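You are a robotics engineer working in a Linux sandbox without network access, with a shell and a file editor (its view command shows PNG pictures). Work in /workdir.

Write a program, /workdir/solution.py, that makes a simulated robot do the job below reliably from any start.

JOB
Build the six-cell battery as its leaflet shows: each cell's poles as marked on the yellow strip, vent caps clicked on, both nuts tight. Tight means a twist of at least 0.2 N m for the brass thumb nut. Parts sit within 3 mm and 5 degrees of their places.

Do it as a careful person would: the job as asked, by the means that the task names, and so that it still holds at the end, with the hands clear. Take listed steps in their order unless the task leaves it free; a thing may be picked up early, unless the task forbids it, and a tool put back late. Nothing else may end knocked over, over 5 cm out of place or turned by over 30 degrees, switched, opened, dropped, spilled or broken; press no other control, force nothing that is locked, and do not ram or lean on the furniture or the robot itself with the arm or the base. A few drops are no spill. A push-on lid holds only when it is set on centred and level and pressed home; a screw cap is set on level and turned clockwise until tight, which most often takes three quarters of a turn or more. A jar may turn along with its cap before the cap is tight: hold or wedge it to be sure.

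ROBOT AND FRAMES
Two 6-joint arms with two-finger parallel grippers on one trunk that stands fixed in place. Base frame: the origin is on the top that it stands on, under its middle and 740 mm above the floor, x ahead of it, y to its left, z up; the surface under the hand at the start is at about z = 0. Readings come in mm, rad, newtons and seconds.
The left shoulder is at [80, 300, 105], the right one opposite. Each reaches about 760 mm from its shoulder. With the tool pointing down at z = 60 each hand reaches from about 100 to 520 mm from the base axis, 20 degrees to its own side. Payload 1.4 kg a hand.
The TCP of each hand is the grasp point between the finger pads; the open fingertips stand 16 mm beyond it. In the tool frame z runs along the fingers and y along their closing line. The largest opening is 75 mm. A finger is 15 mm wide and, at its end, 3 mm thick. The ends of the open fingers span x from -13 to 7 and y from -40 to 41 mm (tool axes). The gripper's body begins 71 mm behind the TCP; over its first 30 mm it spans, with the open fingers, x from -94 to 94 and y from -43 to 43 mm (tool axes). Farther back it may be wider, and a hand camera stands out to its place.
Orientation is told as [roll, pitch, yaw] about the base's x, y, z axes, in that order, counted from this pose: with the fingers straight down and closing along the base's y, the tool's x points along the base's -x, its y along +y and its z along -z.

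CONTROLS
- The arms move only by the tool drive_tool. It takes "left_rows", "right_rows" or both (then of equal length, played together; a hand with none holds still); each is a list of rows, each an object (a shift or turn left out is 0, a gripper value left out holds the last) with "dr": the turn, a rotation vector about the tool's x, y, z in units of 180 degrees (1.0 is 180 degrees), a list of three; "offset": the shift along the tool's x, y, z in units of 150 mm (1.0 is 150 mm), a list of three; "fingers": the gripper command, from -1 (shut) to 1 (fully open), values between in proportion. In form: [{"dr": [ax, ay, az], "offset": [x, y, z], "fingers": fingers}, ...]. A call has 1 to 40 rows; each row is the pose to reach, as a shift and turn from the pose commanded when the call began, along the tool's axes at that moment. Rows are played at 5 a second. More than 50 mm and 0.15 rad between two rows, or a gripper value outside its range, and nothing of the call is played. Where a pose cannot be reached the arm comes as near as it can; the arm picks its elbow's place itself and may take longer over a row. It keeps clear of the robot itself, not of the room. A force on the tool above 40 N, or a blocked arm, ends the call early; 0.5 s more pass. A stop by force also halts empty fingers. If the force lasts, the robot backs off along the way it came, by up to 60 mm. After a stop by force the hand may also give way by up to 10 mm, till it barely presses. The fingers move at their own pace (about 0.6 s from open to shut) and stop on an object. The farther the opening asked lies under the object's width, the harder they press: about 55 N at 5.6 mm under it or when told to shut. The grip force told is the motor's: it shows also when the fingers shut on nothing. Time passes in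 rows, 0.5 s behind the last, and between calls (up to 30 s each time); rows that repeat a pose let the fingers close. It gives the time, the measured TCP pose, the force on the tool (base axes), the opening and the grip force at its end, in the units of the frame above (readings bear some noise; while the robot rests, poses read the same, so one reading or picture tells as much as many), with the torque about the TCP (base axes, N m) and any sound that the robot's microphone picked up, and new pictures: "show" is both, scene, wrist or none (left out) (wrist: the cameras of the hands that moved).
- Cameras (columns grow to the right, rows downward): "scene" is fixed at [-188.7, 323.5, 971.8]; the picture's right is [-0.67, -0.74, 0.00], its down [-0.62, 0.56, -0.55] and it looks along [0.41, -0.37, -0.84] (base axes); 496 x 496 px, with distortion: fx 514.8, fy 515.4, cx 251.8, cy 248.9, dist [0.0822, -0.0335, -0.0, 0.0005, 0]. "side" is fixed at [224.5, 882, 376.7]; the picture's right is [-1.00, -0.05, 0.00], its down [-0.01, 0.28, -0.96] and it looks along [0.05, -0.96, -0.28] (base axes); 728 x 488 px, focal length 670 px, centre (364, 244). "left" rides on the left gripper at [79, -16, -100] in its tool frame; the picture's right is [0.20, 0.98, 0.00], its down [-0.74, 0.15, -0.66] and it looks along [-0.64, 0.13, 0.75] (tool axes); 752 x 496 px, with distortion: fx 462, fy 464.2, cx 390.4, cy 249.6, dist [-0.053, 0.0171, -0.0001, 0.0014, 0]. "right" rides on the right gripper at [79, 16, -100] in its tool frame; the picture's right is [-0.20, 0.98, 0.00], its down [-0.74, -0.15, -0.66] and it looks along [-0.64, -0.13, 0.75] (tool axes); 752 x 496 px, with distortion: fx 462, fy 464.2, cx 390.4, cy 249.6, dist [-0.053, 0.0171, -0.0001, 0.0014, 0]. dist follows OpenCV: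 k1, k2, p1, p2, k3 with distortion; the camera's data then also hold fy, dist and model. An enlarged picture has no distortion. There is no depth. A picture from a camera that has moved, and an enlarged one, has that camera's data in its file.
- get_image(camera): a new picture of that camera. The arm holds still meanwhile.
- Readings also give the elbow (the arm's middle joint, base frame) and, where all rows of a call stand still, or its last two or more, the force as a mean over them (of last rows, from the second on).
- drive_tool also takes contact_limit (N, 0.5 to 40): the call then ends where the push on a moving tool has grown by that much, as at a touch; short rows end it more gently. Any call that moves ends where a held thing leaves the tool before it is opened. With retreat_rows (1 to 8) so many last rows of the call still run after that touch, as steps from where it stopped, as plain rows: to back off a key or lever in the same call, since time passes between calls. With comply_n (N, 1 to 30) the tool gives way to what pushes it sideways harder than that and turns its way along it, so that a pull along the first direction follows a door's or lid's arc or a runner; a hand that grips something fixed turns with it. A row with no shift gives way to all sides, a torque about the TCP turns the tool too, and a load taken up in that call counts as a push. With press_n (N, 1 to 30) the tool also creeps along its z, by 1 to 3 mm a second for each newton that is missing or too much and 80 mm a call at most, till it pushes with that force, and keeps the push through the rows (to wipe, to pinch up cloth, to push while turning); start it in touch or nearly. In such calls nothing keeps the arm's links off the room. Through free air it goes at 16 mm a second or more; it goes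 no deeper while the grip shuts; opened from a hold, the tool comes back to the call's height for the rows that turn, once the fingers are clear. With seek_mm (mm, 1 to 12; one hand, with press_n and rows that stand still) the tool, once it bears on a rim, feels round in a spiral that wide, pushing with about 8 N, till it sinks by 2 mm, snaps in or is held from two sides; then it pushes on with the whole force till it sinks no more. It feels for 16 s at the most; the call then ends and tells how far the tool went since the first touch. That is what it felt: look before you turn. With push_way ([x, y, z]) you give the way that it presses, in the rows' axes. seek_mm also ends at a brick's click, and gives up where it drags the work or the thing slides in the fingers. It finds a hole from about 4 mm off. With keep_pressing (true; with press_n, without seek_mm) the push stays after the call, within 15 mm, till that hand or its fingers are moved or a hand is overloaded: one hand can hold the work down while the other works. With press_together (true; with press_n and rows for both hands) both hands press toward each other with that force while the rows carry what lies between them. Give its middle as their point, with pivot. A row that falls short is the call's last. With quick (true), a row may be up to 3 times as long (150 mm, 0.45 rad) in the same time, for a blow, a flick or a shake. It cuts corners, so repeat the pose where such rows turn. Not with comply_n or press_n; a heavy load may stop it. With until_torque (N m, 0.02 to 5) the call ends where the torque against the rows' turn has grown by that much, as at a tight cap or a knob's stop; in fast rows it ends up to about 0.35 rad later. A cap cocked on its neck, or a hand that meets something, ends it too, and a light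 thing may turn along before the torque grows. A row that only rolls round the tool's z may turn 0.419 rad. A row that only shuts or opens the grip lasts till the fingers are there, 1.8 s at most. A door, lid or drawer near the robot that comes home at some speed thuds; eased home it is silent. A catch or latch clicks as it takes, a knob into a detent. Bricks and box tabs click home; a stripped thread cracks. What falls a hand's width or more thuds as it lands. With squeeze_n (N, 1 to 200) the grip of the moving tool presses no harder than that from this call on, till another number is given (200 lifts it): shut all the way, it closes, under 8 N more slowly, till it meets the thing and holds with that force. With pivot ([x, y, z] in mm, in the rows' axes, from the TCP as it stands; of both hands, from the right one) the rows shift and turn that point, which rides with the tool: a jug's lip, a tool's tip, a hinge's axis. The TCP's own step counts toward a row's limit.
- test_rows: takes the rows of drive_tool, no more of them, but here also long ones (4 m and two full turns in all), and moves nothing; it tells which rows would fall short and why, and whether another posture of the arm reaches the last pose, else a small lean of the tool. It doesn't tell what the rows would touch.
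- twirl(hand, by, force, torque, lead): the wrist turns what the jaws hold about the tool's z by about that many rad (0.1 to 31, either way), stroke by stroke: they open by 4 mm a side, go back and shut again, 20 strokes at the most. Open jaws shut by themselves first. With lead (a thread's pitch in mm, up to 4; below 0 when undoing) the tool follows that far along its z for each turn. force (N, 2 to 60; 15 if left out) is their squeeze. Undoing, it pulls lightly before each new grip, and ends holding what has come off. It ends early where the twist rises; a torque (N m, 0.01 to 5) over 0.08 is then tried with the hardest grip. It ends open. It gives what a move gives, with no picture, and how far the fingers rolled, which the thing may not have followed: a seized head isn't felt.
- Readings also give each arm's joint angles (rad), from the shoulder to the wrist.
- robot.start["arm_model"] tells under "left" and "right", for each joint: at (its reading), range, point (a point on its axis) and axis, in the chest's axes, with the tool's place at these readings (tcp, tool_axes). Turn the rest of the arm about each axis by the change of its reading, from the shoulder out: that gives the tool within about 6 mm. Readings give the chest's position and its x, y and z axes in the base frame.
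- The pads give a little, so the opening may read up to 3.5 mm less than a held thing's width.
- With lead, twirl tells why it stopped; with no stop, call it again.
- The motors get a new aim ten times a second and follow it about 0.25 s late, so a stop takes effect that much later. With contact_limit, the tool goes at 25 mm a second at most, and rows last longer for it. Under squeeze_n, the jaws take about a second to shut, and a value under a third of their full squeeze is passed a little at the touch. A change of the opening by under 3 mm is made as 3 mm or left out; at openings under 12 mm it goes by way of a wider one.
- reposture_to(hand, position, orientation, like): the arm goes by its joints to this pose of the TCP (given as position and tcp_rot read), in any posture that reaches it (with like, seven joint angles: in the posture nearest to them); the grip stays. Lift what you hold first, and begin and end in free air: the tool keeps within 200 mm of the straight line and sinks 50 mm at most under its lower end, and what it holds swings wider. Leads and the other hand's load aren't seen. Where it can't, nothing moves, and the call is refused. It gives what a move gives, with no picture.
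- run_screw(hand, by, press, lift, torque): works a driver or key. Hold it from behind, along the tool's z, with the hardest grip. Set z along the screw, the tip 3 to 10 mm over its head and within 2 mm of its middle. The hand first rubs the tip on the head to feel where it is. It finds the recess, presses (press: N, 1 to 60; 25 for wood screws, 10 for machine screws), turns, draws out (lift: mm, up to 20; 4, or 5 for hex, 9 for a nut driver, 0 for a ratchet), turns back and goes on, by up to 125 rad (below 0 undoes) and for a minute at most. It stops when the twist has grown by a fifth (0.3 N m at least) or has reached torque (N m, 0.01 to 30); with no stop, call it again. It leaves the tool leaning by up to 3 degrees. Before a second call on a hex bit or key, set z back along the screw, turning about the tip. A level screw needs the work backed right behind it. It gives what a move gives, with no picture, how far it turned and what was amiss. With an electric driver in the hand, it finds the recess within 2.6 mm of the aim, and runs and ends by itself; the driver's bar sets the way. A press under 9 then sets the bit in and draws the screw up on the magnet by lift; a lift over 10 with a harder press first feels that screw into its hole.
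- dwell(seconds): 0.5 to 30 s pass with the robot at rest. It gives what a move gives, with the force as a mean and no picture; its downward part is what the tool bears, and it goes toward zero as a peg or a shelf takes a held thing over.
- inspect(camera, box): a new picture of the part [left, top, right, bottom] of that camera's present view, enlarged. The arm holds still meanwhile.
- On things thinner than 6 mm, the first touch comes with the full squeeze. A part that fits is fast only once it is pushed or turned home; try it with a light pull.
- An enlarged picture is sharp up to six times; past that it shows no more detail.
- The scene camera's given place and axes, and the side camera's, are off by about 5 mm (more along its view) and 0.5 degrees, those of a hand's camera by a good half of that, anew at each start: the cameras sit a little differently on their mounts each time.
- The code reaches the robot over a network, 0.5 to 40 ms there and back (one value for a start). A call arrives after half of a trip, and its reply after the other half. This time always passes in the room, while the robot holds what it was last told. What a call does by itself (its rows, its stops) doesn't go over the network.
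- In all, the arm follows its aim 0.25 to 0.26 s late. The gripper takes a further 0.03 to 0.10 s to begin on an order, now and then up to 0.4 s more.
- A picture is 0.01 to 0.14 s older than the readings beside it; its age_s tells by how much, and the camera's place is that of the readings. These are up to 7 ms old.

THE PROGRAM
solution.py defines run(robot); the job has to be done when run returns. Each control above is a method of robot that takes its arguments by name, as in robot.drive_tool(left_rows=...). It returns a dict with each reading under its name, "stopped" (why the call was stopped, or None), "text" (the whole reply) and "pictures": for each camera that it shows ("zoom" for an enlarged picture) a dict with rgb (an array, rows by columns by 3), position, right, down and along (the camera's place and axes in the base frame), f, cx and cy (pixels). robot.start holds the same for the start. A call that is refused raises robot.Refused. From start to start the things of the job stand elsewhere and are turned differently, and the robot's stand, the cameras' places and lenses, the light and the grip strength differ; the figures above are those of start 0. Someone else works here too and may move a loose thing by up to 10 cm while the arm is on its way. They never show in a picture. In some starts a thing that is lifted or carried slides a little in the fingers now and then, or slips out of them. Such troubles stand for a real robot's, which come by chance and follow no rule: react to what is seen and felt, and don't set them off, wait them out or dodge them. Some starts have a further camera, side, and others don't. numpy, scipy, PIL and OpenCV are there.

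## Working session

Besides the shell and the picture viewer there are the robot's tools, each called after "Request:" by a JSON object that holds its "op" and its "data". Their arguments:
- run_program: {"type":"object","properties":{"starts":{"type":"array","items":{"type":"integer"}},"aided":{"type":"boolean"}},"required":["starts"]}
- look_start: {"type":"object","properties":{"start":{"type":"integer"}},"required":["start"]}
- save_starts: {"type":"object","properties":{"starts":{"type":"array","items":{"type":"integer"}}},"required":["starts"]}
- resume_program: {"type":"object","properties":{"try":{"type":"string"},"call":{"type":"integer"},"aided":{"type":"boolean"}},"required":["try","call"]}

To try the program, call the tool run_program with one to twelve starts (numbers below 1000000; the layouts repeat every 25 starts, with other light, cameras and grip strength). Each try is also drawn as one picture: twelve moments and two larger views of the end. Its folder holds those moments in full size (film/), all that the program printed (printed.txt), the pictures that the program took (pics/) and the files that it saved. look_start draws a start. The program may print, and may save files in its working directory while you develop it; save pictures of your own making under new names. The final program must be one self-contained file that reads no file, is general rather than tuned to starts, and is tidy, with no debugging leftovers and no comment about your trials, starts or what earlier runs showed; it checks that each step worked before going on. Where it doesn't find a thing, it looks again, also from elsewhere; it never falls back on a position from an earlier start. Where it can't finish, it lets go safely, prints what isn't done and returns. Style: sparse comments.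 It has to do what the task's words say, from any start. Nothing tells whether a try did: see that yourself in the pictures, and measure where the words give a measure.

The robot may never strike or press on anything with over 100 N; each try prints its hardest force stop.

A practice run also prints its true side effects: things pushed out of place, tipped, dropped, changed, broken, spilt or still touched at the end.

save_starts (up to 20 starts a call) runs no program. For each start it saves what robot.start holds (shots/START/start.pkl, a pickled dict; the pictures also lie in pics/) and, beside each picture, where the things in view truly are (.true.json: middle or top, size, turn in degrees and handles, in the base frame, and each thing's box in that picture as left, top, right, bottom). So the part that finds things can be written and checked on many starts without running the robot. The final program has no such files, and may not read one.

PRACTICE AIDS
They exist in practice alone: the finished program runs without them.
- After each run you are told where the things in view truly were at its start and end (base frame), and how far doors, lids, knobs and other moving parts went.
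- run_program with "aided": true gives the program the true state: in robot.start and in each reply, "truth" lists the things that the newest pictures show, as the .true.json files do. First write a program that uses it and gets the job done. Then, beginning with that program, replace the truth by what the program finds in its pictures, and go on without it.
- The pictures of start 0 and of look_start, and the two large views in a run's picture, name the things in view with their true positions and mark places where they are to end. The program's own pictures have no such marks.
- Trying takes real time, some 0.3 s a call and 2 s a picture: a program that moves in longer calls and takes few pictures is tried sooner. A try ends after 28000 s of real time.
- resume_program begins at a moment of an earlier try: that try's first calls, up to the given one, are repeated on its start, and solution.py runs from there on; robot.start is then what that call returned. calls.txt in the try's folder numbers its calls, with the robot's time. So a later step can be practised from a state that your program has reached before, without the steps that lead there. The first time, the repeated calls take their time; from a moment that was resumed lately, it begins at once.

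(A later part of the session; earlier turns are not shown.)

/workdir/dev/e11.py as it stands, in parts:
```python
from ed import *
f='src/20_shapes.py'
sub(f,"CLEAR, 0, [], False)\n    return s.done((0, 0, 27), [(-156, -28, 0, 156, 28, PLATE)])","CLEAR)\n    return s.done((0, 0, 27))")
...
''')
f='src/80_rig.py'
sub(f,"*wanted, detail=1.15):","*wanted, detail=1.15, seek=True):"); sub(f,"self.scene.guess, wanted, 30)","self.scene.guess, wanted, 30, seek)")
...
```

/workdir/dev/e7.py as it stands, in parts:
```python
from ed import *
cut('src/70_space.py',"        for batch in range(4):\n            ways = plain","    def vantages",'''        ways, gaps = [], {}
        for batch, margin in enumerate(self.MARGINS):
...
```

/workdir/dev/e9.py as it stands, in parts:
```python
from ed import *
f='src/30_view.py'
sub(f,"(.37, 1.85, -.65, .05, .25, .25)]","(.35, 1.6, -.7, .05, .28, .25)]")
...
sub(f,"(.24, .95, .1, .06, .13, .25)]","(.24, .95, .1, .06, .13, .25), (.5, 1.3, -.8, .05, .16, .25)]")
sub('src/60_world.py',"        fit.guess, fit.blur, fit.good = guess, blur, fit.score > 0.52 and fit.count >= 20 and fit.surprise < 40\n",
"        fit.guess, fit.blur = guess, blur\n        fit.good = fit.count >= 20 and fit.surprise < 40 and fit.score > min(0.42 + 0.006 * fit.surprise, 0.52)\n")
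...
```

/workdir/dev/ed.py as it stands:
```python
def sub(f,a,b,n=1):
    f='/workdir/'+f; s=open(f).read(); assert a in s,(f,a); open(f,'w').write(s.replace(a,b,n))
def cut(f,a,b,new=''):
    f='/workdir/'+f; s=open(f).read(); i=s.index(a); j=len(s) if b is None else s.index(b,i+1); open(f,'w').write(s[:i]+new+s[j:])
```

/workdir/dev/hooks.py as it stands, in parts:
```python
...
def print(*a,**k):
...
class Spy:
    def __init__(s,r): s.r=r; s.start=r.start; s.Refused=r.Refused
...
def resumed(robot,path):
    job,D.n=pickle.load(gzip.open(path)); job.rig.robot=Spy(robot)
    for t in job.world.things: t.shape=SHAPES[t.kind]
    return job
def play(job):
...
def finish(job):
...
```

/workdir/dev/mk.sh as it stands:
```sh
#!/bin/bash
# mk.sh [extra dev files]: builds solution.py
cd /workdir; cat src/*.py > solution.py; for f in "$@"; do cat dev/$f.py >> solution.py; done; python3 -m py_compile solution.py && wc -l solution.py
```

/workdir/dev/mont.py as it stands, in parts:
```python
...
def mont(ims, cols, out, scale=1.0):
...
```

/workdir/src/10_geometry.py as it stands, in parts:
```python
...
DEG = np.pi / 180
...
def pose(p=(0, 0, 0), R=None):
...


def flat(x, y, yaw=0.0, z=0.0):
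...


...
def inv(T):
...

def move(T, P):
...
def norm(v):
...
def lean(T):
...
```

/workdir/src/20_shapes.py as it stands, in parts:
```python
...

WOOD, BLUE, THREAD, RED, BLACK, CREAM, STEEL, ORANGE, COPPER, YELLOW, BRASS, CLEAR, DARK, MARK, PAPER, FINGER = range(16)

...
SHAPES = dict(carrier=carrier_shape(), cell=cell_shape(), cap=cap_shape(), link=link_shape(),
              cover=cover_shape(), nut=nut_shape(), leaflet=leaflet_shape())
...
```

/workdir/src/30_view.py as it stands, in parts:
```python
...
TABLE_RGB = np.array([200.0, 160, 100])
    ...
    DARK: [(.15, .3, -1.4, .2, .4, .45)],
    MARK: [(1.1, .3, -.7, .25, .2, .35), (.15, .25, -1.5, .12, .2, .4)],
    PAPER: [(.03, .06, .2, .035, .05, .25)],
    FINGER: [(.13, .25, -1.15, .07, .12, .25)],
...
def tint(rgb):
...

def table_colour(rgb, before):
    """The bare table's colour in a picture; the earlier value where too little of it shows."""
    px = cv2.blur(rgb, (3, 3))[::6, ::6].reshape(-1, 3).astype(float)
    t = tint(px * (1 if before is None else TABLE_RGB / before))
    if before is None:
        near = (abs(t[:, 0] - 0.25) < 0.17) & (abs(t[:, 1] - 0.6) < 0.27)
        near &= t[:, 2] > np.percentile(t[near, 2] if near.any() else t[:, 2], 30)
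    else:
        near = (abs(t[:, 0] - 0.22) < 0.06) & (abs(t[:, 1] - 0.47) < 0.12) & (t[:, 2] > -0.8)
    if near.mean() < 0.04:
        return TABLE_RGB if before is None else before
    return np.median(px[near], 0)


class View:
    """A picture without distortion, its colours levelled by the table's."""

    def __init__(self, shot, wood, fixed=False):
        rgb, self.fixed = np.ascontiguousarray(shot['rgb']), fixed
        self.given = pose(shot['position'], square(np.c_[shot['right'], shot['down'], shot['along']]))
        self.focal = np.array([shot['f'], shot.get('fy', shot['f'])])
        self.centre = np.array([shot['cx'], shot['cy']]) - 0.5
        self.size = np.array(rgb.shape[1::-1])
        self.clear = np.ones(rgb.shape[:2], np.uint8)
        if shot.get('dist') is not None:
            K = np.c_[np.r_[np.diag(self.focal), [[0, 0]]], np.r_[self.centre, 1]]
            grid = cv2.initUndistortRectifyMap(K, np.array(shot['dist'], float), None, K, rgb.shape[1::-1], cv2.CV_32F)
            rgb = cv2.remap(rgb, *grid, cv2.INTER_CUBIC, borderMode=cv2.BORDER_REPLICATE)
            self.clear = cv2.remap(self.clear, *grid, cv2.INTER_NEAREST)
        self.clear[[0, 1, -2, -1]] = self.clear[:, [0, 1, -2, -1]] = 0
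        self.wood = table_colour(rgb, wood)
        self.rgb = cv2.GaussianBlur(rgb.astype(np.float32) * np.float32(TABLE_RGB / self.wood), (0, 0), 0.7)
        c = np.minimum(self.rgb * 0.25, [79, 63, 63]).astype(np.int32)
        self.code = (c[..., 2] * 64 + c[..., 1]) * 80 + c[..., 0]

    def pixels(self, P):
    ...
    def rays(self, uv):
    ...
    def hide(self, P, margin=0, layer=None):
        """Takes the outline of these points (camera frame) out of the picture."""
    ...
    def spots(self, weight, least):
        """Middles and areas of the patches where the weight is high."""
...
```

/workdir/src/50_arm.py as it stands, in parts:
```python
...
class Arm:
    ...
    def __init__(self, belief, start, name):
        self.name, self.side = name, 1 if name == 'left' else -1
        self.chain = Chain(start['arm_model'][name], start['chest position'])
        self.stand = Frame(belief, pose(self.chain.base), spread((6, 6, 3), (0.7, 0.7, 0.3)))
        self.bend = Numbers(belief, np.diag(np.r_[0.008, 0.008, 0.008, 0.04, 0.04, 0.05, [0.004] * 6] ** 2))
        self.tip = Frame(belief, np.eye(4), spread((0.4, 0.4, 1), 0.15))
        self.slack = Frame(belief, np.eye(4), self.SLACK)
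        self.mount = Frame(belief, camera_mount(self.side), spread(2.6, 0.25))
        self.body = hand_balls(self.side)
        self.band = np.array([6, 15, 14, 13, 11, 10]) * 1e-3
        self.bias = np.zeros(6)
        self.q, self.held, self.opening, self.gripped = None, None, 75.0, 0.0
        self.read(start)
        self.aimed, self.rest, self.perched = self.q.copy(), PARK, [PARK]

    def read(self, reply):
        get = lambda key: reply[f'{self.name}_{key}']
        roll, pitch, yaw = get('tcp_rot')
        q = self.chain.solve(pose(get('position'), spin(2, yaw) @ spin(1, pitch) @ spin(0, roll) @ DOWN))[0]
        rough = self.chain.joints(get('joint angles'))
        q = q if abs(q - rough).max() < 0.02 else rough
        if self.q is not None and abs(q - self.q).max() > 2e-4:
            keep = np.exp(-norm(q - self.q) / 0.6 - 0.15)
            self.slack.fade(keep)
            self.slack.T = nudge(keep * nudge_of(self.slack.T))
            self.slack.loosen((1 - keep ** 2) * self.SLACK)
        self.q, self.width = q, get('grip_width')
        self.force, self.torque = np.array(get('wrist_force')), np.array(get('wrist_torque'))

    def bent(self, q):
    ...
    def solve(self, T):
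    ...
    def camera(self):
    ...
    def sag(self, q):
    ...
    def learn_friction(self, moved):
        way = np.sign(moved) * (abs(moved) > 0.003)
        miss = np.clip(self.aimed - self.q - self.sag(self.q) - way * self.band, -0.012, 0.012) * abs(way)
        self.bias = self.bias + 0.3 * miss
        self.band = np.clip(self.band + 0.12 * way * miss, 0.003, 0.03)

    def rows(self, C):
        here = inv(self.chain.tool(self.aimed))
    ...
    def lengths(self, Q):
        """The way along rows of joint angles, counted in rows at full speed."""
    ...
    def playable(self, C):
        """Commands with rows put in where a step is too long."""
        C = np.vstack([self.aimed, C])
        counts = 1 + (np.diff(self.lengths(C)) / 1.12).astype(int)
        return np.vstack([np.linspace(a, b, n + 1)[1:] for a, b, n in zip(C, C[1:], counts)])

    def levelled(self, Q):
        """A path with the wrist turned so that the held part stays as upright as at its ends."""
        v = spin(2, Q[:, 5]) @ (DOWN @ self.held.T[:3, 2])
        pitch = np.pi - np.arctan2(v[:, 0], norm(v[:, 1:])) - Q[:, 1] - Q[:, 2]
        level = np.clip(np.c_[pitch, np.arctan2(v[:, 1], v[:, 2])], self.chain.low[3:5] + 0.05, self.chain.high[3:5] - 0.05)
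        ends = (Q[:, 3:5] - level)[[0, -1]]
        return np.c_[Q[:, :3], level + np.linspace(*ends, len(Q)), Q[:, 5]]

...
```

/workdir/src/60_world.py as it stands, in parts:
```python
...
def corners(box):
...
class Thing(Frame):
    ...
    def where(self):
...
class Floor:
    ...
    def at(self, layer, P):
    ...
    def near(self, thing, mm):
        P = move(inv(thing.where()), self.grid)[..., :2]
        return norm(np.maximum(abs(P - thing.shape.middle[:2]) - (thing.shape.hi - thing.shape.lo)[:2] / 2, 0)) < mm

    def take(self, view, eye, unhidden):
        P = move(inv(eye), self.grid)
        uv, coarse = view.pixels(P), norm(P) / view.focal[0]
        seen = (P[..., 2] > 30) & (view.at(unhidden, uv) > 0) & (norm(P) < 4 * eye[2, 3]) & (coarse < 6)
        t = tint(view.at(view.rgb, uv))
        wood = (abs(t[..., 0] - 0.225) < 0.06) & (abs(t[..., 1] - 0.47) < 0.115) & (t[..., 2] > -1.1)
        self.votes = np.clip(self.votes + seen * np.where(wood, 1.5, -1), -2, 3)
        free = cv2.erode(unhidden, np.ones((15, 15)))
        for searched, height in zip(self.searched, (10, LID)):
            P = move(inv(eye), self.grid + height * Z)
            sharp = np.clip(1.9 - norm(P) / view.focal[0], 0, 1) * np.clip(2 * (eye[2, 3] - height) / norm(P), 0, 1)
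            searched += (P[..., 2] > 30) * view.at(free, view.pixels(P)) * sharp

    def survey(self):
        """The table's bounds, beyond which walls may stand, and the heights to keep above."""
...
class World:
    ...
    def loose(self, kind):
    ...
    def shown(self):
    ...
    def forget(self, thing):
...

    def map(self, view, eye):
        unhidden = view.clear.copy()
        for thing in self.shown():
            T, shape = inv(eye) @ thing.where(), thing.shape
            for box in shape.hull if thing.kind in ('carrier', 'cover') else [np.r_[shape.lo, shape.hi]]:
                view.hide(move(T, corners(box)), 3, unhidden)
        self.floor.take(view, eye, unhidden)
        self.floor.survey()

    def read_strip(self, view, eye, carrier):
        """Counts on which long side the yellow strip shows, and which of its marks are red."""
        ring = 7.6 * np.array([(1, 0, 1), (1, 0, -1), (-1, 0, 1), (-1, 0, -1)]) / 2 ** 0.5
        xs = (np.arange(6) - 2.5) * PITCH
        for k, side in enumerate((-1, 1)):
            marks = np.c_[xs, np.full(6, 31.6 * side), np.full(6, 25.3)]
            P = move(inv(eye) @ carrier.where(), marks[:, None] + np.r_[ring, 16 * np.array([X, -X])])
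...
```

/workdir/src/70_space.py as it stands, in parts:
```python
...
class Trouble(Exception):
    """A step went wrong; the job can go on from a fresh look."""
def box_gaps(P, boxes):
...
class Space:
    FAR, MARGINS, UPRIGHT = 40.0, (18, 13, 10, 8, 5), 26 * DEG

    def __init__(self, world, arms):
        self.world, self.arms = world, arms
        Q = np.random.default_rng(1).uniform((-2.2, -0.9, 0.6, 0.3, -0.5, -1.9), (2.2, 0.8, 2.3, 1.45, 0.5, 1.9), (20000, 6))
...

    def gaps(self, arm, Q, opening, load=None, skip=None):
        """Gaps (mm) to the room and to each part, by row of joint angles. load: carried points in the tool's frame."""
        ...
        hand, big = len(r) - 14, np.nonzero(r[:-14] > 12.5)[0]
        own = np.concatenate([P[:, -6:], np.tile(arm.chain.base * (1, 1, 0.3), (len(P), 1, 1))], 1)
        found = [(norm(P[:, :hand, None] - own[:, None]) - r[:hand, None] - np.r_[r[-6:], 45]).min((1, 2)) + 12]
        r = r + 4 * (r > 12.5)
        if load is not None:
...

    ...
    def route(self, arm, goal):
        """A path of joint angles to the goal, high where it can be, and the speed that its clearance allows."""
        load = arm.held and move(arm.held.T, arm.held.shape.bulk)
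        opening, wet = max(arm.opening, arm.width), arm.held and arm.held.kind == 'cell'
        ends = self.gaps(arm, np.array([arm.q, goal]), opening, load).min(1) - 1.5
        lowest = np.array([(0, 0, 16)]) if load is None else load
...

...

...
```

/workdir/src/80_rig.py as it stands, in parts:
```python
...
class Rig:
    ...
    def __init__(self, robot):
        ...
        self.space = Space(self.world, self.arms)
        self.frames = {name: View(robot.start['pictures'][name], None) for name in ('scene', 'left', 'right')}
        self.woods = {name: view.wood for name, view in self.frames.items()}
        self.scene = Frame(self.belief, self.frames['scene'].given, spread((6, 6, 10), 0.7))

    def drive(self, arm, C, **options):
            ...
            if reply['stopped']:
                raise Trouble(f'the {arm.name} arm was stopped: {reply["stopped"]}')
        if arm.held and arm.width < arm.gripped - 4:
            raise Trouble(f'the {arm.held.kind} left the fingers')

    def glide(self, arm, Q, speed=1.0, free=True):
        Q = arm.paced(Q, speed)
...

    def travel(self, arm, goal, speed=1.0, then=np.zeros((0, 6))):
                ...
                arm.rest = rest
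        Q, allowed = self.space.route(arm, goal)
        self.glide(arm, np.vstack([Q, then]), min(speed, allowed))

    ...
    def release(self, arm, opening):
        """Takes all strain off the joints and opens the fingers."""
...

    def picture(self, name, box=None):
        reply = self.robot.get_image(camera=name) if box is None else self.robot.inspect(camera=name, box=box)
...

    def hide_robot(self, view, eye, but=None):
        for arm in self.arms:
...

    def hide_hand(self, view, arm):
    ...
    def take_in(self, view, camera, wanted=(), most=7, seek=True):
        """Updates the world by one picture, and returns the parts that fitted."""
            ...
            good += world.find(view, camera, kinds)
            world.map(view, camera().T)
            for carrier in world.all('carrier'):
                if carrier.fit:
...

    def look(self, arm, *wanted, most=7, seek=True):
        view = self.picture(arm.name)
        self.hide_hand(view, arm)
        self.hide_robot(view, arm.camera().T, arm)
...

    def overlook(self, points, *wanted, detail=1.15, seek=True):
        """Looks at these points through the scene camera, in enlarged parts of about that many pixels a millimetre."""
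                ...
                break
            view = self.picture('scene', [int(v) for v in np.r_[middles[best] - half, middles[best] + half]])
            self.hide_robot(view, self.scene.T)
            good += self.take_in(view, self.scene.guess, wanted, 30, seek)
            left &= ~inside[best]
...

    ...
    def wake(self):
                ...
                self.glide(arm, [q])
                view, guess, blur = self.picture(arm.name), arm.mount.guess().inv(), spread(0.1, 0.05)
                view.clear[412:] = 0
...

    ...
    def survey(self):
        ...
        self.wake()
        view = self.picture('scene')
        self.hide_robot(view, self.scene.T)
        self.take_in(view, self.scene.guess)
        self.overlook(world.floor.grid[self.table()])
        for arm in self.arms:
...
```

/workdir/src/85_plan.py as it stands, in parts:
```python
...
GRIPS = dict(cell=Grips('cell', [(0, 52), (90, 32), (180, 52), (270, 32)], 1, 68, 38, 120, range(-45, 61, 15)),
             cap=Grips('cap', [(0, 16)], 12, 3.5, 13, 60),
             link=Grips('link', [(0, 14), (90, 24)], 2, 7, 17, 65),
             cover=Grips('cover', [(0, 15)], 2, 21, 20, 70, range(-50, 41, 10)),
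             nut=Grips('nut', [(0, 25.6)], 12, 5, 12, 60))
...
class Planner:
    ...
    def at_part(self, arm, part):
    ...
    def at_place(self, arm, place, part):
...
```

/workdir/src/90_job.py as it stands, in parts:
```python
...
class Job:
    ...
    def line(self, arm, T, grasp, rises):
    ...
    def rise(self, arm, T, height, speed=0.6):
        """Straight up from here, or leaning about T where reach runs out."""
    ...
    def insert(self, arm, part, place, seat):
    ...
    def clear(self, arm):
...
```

View /workdir/dev/m1.png

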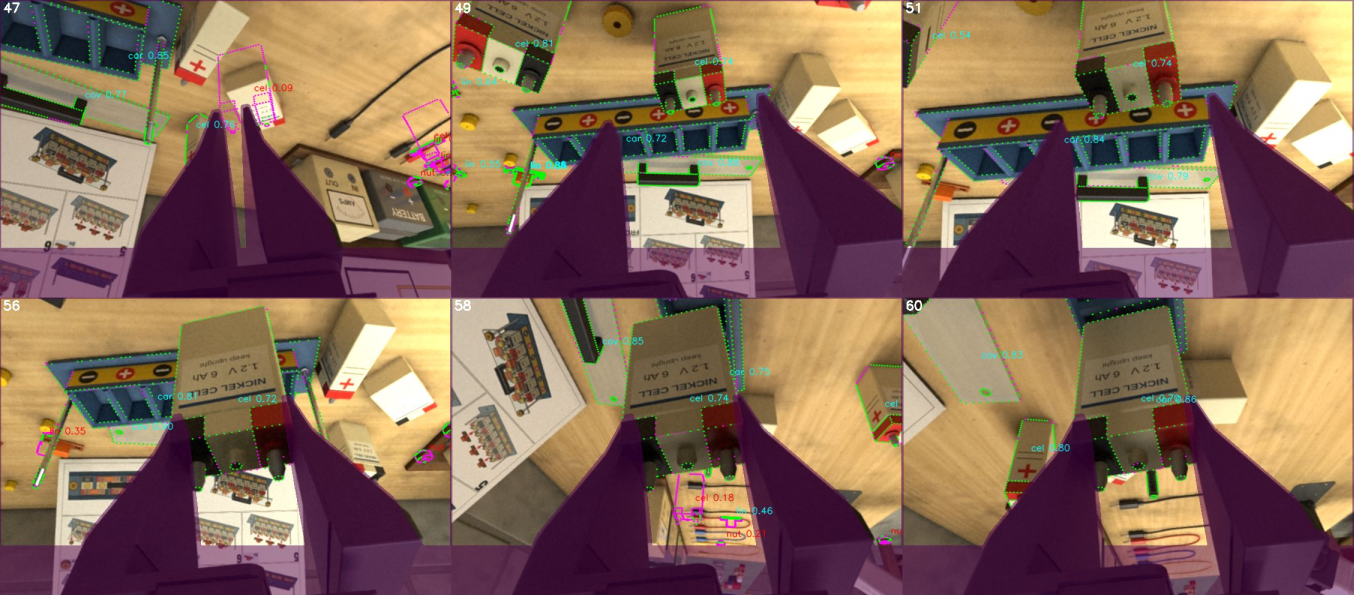

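```bash
cd /workdir/dev; cat > p1.py <<'E'
from ed import *
# ---- view
cut('src/30_view.py','def table_colour','class View','''def table_colour(px, before):
    """The table's colour among these pixels; the earlier value where too little of it shows."""
    if len(px) < 300:
        return TABLE_RGB if before is None else before
    t = tint(px * (1 if before is None else TABLE_RGB / before))
    if before is None:
        near = (abs(t[:, 0] - 0.25) < 0.17) & (abs(t[:, 1] - 0.6) < 0.27)
        near &= t[:, 2] > np.percentile(t[near, 2] if near.any() else t[:, 2], 30)
    else:
        near = (abs(t[:, 0] - 0.22) < 0.06) & (abs(t[:, 1] - 0.47) < 0.12) & (t[:, 2] > -0.8)
    return np.median(px[near], 0) if near.sum() >= 300 else table_colour([], before)


''')
sub('src/30_view.py','def __init__(self, shot, wood, fixed=False):','def __init__(self, shot, fixed=False):')
sub('src/30_view.py','''        self.wood = table_colour(rgb, wood)
        self.rgb = cv2.GaussianBlur(rgb.astype(np.float32) * np.float32(TABLE_RGB / self.wood), (0, 0), 0.7)
''','''        self.rgb = cv2.GaussianBlur(rgb.astype(np.float32), (0, 0), 0.7)

    def level(self, before, unhidden):
        uv = np.mgrid[:self.size[0]:6, :self.size[1]:6].T
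        bare = (self.rays(uv) @ self.given[2, :3] < -0.15) & (self.at(unhidden, uv) > 0)
        self.wood = table_colour(self.at(self.rgb, uv[bare]), before)
        self.rgb *= np.float32(TABLE_RGB / self.wood)
''')
sub('src/30_view.py','''    MARK: [(1.1, .3, -.7, .25, .2, .35), (.15, .25, -1.5, .12, .2, .4)],
''','')
sub('src/20_shapes.py','DARK, MARK, PAPER, FINGER = range(16)','DARK, PAPER, FINGER = range(15)')
# ---- arm
cut('src/50_arm.py','        C = np.vstack([self.aimed, C])\n        counts','    def levelled','''        C = np.vstack([self.aimed, C])
        while (long := np.nonzero(np.diff(self.lengths(C)) > 1.1)[0]).size:
            C = np.insert(C, long + 1, (C[long] + C[long + 1]) / 2, 0)
        return C[1:]

''')
sub('src/50_arm.py',"self.q, self.held, self.opening, self.gripped = None, None, 75.0, 0.0","self.q, self.held, self.opening, self.gripped, self.adrift = None, None, 75.0, 0.0, False")
sub('src/50_arm.py',"        self.q, self.width = q, get('grip_width')\n","        self.q, self.width = q, get('grip_width')\n        self.posture = dict(hand=self.name, position=get('position'), orientation=get('tcp_rot'), like=get('joint angles'))\n")
sub('src/50_arm.py',"        self.band = np.clip(self.band + 0.12 * way * miss, 0.003, 0.03)\n","        self.band = np.clip(self.band + 0.12 * way * miss, 0.003, 0.03)\n        self.adrift |= abs(self.bias).max() > 0.022\n")
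# ---- space
cut('src/70_space.py','        own = np.concatenate([P[:, -6:]','        r = r + 4 * (r > 12.5)','''        upper = norm(P[:, :hand, None] - P[:, None, -6:]).min(1, where=True, initial=999) if False else None
''')
sub('src/70_space.py','''        upper = norm(P[:, :hand, None] - P[:, None, -6:]).min(1, where=True, initial=999) if False else None
''','''        upper = (norm(P[:, :hand, None] - P[:, None, -6:]) - r[-6:]).min(2)
        foot = box_gaps((abs(P[:, :hand] - arm.chain.base * (1, 1, 0))).reshape(-1, 3), self.FOOT).reshape(len(P), -1)
        found = [(np.minimum(upper, foot) - r[:hand]).min(1) - 5]
''')
sub('src/70_space.py',"26 * DEG\n","26 * DEG\n    # What the robot keeps clear of round an arm's base plate.\n    FOOT = np.array([[-38, -108, -50, 38, 108, 54.0]])\n")
sub('src/70_space.py',"        opening, wet = max(arm.opening, arm.width), arm.held and arm.held.kind == 'cell'\n","""        opening = max(arm.opening, arm.width)
        wet = arm.held and arm.held.kind == 'cell' and max(lean(arm.where(q) @ arm.held.T) for q in (arm.q, goal)) < 40 * DEG
""")
# ---- rig
cut('src/80_rig.py',"        self.frames = {name: View(","        self.scene = Frame","""        self.frames = {name: View(robot.start['pictures'][name]) for name in ('scene', 'left', 'right')}
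        for view in self.frames.values():
            view.level(None, view.clear)
        self.woods = {name: view.wood for name, view in self.frames.items()}
""")
sub('src/80_rig.py',"""was stopped: {reply["stopped"]}')
""","""was stopped: {reply["stopped"]}')
            if 'out of reach' in reply['text']:
                arm.aimed, arm.adrift = arm.q + arm.sag(arm.q), True
                raise Trouble(f'the {arm.name} arm fell short of its aim')
""")
sub('src/80_rig.py',"    def glide(self","""    def rebase(self, arm):
        \"\"\"Rows count from the commanded pose. Where that is in doubt, commands the present one anew.\"\"\"
        if arm.adrift and self.space.gaps(arm, arm.q, arm.width).min() > 8 and arm.solve(arm.where())[1] > 0.04:
            try:
                reply = self.robot.reposture_to(**arm.posture)
            except self.robot.Refused:
                return
            arm.aimed, arm.bias, arm.adrift = arm.q.copy(), np.zeros(6), False
            arm.read(reply)

    def glide(self""")
sub('src/80_rig.py',"        Q, allowed = self.space.route(arm, goal)\n","        self.rebase(arm)\n        Q, allowed = self.space.route(arm, goal)\n")
cut('src/80_rig.py',"    def picture(self","    def hide_robot","""    def picture(self, arm=None, box=None, fingers=False):
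        \"\"\"A view through that arm's camera, or the scene camera, with the robot taken out.\"\"\"
        name = arm.name if arm else 'scene'
        reply = self.robot.inspect(camera=name, box=box) if box else self.robot.get_image(camera=name)
        view, eye = View(reply['pictures']['zoom' if box else name], not arm), arm.camera().T if arm else self.scene.T
        if arm and not fingers:
            self.hide_hand(view, arm)
        self.hide_robot(view, eye, arm)
        view.level(self.woods[name], self.world.unhidden(view, eye))
        if not box:
            self.woods[name] = view.wood
        return view

""")
cut('src/80_rig.py',"        view = self.picture(arm.name)\n        self.hide_hand","    def overlook","        return self.take_in(self.picture(arm), arm.camera, wanted, most, seek)\n\n")
sub('src/80_rig.py',"""self.picture('scene', [int(v) for v in np.r_[middles[best] - half, middles[best] + half]])
            self.hide_robot(view, self.scene.T)
""","""self.picture(box=[int(v) for v in np.r_[middles[best] - half, middles[best] + half]])
""")
sub('src/80_rig.py',"self.picture(arm.name), arm.mount","self.picture(arm, fingers=True), arm.mount")
sub('src/80_rig.py',"""        view = self.picture('scene')
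        self.hide_robot(view, self.scene.T)
        self.take_in(view, self.scene.guess)
""","""        self.take_in(self.picture(), self.scene.guess)
""")
cut('src/60_world.py',"    def map(self, view, eye):","    def read_strip","""    def unhidden(self, view, eye):
        layer = view.clear.copy()
        for thing in self.shown():
            T, shape = inv(eye) @ thing.where(), thing.shape
            for box in shape.hull if thing.kind in ('carrier', 'cover') else [np.r_[shape.lo, shape.hi]]:
                view.hide(move(T, corners(box)), 3, layer)
        return layer

""")
sub('src/80_rig.py',"            world.map(view, camera().T)\n","            world.floor.take(view, camera().T, world.unhidden(view, camera().T))\n")
sub('src/60_world.py',"view.at(free, view.pixels(P)) * sharp\n","view.at(free, view.pixels(P)) * sharp\n        self.survey()\n")
cut('src/60_world.py',"        P = move(inv(thing.where()), self.grid)[..., :2]","    def take(self","""        middle, size, angle = cv2.minAreaRect(np.float32(move(thing.where(), thing.shape.bulk)[:, :2]))
        P = move(inv(flat(*middle, angle * DEG)), self.grid)[..., :2]
        return norm(np.maximum(abs(P) - np.array(size) / 2, 0)) < mm

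""")
E
python3 p1.py; cd ..; grep -n "MARK\|View(\|\.map(" src/*.py dev/hooks.py; python3 - <<'E'
import sys; sys.path.insert(0,'dev')
from lib import *
for k,s in SHAPES.items(): print(k,s.lo,s.hi,s.size,len(s.edges))
for k,g in GRIPS.items(): print(k,len(g.poses))
E
```

```text
src/80_rig.py:14:        self.frames = {name: View(robot.start['pictures'][name]) for name in ('scene', 'left', 'right')}
src/80_rig.py:104:        view, eye = View(reply['pictures']['zoom' if box else name], not arm), arm.camera().T if arm else self.scene.T
carrier [-155.75  -39.75    1.75] [155.75  39.75 141.  ] 175.17352 658
cell [-15.75 -25.75   0.75] [ 15.75  25.75 105.  ] 60.234047 332
cap [-7.9 -7.9  0. ] [ 7.9  7.9 15.7] 13.654395 96
link [-29.  -7.   0.] [29.    7.   22.25] 31.839685 344
cover [-156.  -28.    0.] [156.  28.  39.] 159.68797 450
nut [-12.7 -12.7   0. ] [12.7 12.7 15.4] 19.541494 130
leaflet [   0.  -215.5    0. ] [  2.  215.5 305. ] 264.00284 296
cell 32
cap 10
link 20
cover 10
nut 10
```

```bash
cd /workdir; ls shots/1/pics shots/0/pics | head -30; python3 - <<'E'
import sys; sys.path.insert(0,'dev')
from ed import *
sub('dev/hooks.py',"    for t in job.world.things: t.shape=SHAPES[t.kind]\n","""    for t in job.world.things: t.shape=SHAPES[t.kind]; t.__dict__.setdefault('misses',0)
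    for a in job.rig.arms: a.__dict__.setdefault('adrift',False)
    job.world.__dict__.setdefault('upsets',[]); job.__dict__.setdefault('doubt',False); job.__dict__.setdefault('moves',0)
""")
E
cat > dev/r_under.py <<'E'
def run(robot):
    job=resumed(robot,'/workdir/runs/023_start0/job0268.pkl'); rig=job.rig; arm=rig.arms[1]; r=rig.robot
    try:
        for kind in ('cap','nut','link'):
            parts=job.world.loose(kind); part=min(parts,key=lambda p:job.planner.at_part(arm,p).min())
            job.take(arm,part,0)
            rig.travel(arm,np.r_[0.3,-0.3,1.3,1.4,0,0]); 
            best=None
            for s in (1,-1):
                q=np.r_[0.0,-0.3,1.2,1.3,1.5*s,0]
                if arm.where(q)[1,2]>0: rig.glide(arm,[q])
            p=r.get_image(camera='side')['pictures']['side']; P=(part.where()[:3,3]-np.array(p['position']))@np.c_[p['right'],p['down'],p['along']]
            u,v=P[:2]/P[2]*p['f']+[p['cx'],p['cy']]; print(kind,u,v,part.where()[:3,2])
            z=r.inspect(camera='side',box=[int(u-45),int(v-35),int(u+45),int(v+35)])['pictures']['zoom']['rgb']; cv2.imwrite('under_%s.png'%kind,z[:,:,::-1])
            rig.glide(arm,[np.r_[0,-0.3,1.3,1.4,0,0]])
            spot=job.planner.spots(part,8)[0]; rig.travel(arm,job.line(arm,spot.T,inv(part.T),[60])[0]) if np.isfinite(job.planner.at_place(arm,spot,part)[0,0]) else rig.travel(arm,np.r_[-0.3,-0.1,1.75,1.4,0,0])
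            print('drop at',part.where()[:3,3],part.where()[:3,2]); arm.held=None; job.world.forget(part); rig.release(arm,50); job.rise(arm,arm.where(),40); rig.look(arm,seek=False)
    except Exception as e: print(traceback.format_exc()); builtins.print(repr(e))
    finish(job)
E
dev/mk.sh hooks r_under
```

```text
shots/0/pics:
000_left.json
000_left.png
000_left.true.json
000_right.json
000_right.png
000_right.true.json
000_scene.json
000_scene.png
000_scene.true.json
000_side.json
000_side.png
000_side.true.json

shots/1/pics:
000_left.json
000_left.png
000_left.true.json
000_right.json
000_right.png
000_right.true.json
000_scene.json
000_scene.png
000_scene.true.json
000_side.json
000_side.png
000_side.true.json
2324 solution.py
```

Request:
{"op": "resume_program", "data": {"try": "023_start0", "call": 268}}

```text
start 0: the program ran to its end; ended at 449 s after 14 calls; force stops 0; side effects: nb vent0 is still touched; picture: runs/027_start0/film.png
truly, at the start (base frame, mm): blue cell carrier middle [319.0, -90.0, 72.0], turned 93.0 degrees; wet cell middle [367.0, 122.0, 53.0], turned -175.0 degrees; wet cell middle [129.0, 196.0, 53.0], turned 57.0 degrees; wet cell middle [242.0, 135.0, 53.0], turned -40.0 degrees; wet cell middle [269.0, 217.0, 53.0], turned 35.0 degrees; wet cell middle [416.0, 308.0, 53.0], turned -20.0 degrees; wet cell middle [482.0, 232.0, 53.0], turned 43.0 degrees; cell link middle [535.0, -393.0, 12.0], turned -148.0 degrees; cell link middle [227.0, -106.0, 12.0], turned -152.0 degrees; cell link middle [445.0, -243.0, 12.0], turned -75.0 degrees; cell link middle [163.0, -200.0, 12.0], turned -176.0 degrees; cell link middle [272.0, -395.0, 12.0], turned 106.0 degrees; clear cover middle [484.0, -23.0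, 20.0], turned -89.0 degrees; vent cap middle [103.0, -143.0, 8.0], turned -5.0 degrees; vent cap middle [246.0, -461.0, 8.0], turned 118.0 degrees; vent cap middle [565.0, -313.0, 8.0], turned 145.0 degrees
truly, at the end (base frame, mm): blue cell carrier middle [319.0, -90.0, 72.0], turned 93.0 degrees; wet cell middle [320.0, -111.0, 61.0], turned 93.0 degrees; wet cell middle [322.0, -153.0, 61.0], turned -87.0 degrees; wet cell middle [318.0, -69.0, 61.0], turned -88.0 degrees; wet cell middle [316.0, -27.0, 61.0], turned 93.0 degrees; wet cell middle [314.0, 14.0, 61.0], turned -87.0 degrees; wet cell middle [324.0, -195.0, 61.0], turned 93.0 degrees; cell link middle [535.0, -393.0, 12.0], turned -148.0 degrees; cell link middle [227.0, -106.0, 12.0], turned -152.0 degrees; cell link middle [445.0, -243.0, 12.0], turned -75.0 degrees; cell link middle [163.0, -200.0, 12.0], turned -176.0 degrees; cell link middle [272.0, -395.0, 12.0], turned 106.0 degrees; clear cover middle [484.0, -23.0, 20.0], turned -89.0 degrees; vent cap middle [198.0, -120.0, 469.0], turned -4.0 degrees; vent cap middle [246.0, -461.0, 8.0], turned 118.0 degrees; vent cap middle [565.0, -313.0, 8.0], turned 145.0 degrees
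Refused('-52 is not a number from 0 to 488')
```

```bash
cd /workdir; grep -v "^   look\|settle" runs/027_start0/log.txt | cut -c1-200; cd dev; python3 - <<'E'
import cv2,glob
from mont import mont
d='../runs/027_start0/'
ims=[cv2.resize(cv2.imread(f),(600,460)) for f in sorted(glob.glob(d+'under*'))]
mont(ims,3,'m1.png',0.8)
E
```

```text
  hold 276-276 0.0s w 14.6 q [ 1.08 -0.19  2.43  0.93  0.07 -0.53]
  take 268-278 1.5s w 14.6 in hand [ 1.38  0.05 18.4 ] [-0.02 -0.   -1.  ]
cap 410.87229272188 -17.78965528335698 [-0.1  -0.99  0.08]
Traceback (most recent call last):
  File "solution.py", line 2319, in run
    z=r.inspect(camera='side',box=[int(u-45),int(v-35),int(u+45),int(v+35)])['pictures']['zoom']['rgb']; cv2.imwrite('under_%s.png'%kind,z[:,:,::-1])
      ~~~~~~~~~^^^^^^^^^^^^^^^^^^^^^^^^^^^^^^^^^^^^^^^^^^^^^^^^^^^^^^^^^^^^^
  File "solution.py", line 2201, in g
    r=f(**kw); D.n+=1; D.t=r.get('time_s',D.t); D.last=r
Refused: -52 is not a number from 0 to 488
Traceback (most recent call last):
  File "<stdin>", line 5, in <module>
  File "/workdir/dev/mont.py", line 4, in mont
    h=max(i.shape[0] for i in ims); w=max(i.shape[1] for i in ims)
ValueError: max() iterable argument is empty
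```

View /workdir/dev/m1.png

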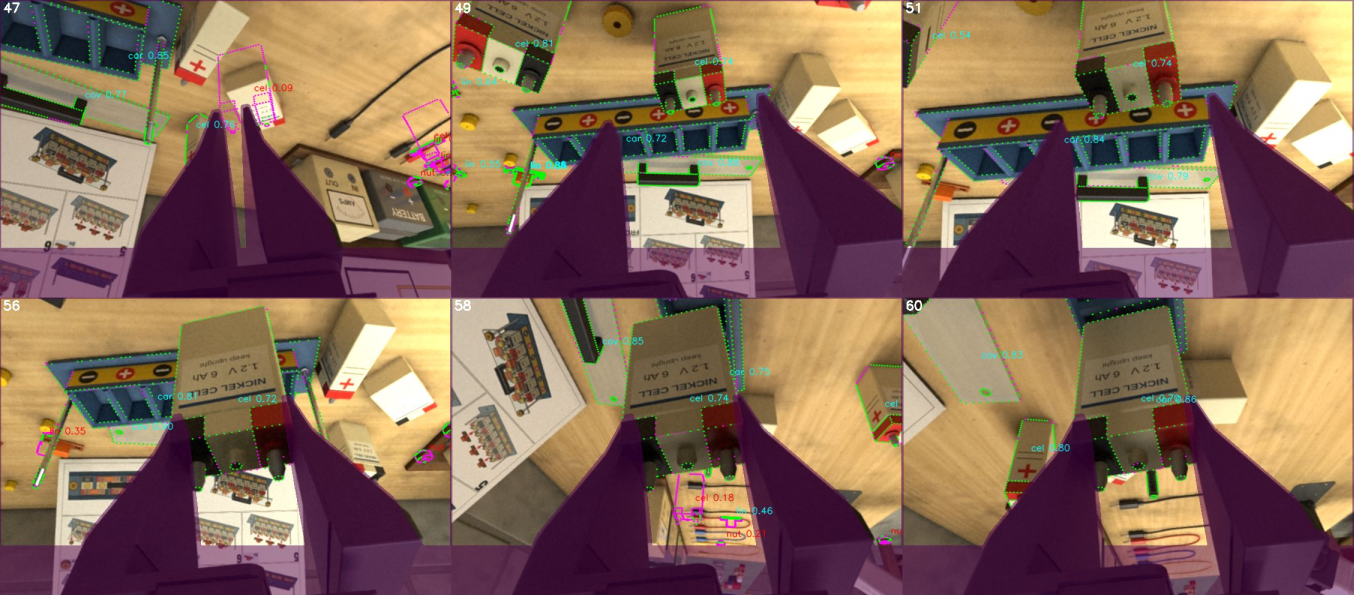

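```bash
cd /workdir; python3 - <<'E'
import sys; sys.path.insert(0,'dev')
from ed import *
sub('dev/r_under.py',"q=np.r_[0.0,-0.3,1.2,1.3,1.5*s,0]","q=np.r_[0.0,-0.3,1.85,1.3,1.5*s,0]")
sub('dev/r_under.py',"if arm.where(q)[1,2]>0: rig.glide(arm,[q])","if arm.where(q)[1,2]>0: rig.glide(arm,[np.r_[0,-0.3,1.3,1.3,q[4],0],q])")
sub('dev/r_under.py',"rig.glide(arm,[np.r_[0,-0.3,1.3,1.4,0,0]])","rig.glide(arm,[np.r_[0,-0.3,1.3,1.3,arm.q[4],0],np.r_[0,-0.3,1.3,1.4,0,0]])")
E
dev/mk.sh hooks r_under
```

```text
2324 solution.py
```

Request:
{"op": "resume_program", "data": {"try": "023_start0", "call": 268}}

```text
start 0: the program ran to its end; ended at 530 s after 55 calls; force stops 0; side effects: none; picture: runs/028_start0/film.png
truly, at the start (base frame, mm): blue cell carrier middle [319.0, -90.0, 72.0], turned 93.0 degrees; wet cell middle [367.0, 122.0, 53.0], turned -175.0 degrees; wet cell middle [129.0, 196.0, 53.0], turned 57.0 degrees; wet cell middle [242.0, 135.0, 53.0], turned -40.0 degrees; wet cell middle [269.0, 217.0, 53.0], turned 35.0 degrees; wet cell middle [416.0, 308.0, 53.0], turned -20.0 degrees; wet cell middle [482.0, 232.0, 53.0], turned 43.0 degrees; cell link middle [535.0, -393.0, 12.0], turned -148.0 degrees; cell link middle [227.0, -106.0, 12.0], turned -152.0 degrees; cell link middle [445.0, -243.0, 12.0], turned -75.0 degrees; cell link middle [163.0, -200.0, 12.0], turned -176.0 degrees; cell link middle [272.0, -395.0, 12.0], turned 106.0 degrees; clear cover middle [484.0, -23.0, 20.0], turned -89.0 degrees; vent cap middle [103.0, -143.0, 8.0], turned -5.0 degrees; vent cap middle [246.0, -461.0, 8.0], turned 118.0 degrees; vent cap middle [565.0, -313.0, 8.0], turned 145.0 degrees
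truly, at the end (base frame, mm): blue cell carrier middle [319.0, -90.0, 72.0], turned 93.0 degrees; wet cell middle [320.0, -111.0, 61.0], turned 93.0 degrees; wet cell middle [322.0, -153.0, 61.0], turned -87.0 degrees; wet cell middle [318.0, -69.0, 61.0], turned -88.0 degrees; wet cell middle [316.0, -27.0, 61.0], turned 93.0 degrees; wet cell middle [314.0, 14.0, 61.0], turned -87.0 degrees; wet cell middle [324.0, -195.0, 61.0], turned 93.0 degrees; cell link middle [535.0, -393.0, 12.0], turned -148.0 degrees; cell link middle [227.0, -106.0, 12.0], turned -152.0 degrees; cell link middle [445.0, -243.0, 12.0], turned -75.0 degrees; cell link middle [163.0, -200.0, 12.0], turned -176.0 degrees; cell link middle [260.0, -377.0, 12.0], turned 72.0 degrees; clear cover middle [484.0, -23.0, 20.0], turned -89.0 degrees; vent cap middle [265.0, -280.0, 8.0], turned 76.0 degrees; vent cap middle [246.0, -461.0, 8.0], turned 118.0 degrees; vent cap middle [565.0, -313.0, 8.0], turned 145.0 degrees
```

```bash
cd /workdir; grep -v "^   look\|settle" runs/028_start0/log.txt | cut -c1-200; cd dev; python3 - <<'E'
import cv2,glob
from mont import mont
d='../runs/028_start0/'
ims=[cv2.resize(cv2.imread(f),(600,460)) for f in sorted(glob.glob(d+'under*'))]
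mont(ims,3,'m1.png',0.8)
E
```

```text
  hold 274-274 0.0s w 14.6 q [ 1.08 -0.19  2.43  0.94  0.07 -0.57]
  take 268-276 1.6s w 14.6 in hand [ 1.89  0.01 18.87] [-0.02  0.   -1.  ]
cap 391.74395801621773 95.97149782922713 [-0.03 -0.99  0.14]
drop at [ 276.38 -377.13  148.12] [-0.09  0.1   0.99]
   forget cap [ 276.38 -377.13  148.12]
   SOUND 284 heard: thud
  hold 293-293 0.0s w 24.2 q [1.27 0.53 1.65 0.33 0.21 0.2 ]
  take 286-295 0.9s w 24.2 in hand [ 7.38  0.15 22.13] [-0.62 -0.01 -0.79]
nut 393.0099716519153 96.53943765339955 [ 0.55 -0.78  0.28]
drop at [118.96   1.05  59.2 ] [0. 0. 1.]
   forget nut [118.96   1.05  59.2 ]
   found cap [ 277. -285.] -0 0.70 call 307
  hold 311-311 0.0s w 23.3 q [-0.4  -0.03  2.25  0.81  0.16  0.64]
  take 305-313 1.0s w 23.3 in hand [ 4.19  0.13 23.64] [-0.18 -0.01 -0.98]
link 392.3786561630007 98.51226935830405 [ 0.13 -0.98  0.18]
drop at [ 277.41 -378.75  144.89] [0.06 0.04 1.  ]
   forget link [ 277.41 -378.75  144.89]
   SOUND 321 heard: thud
```

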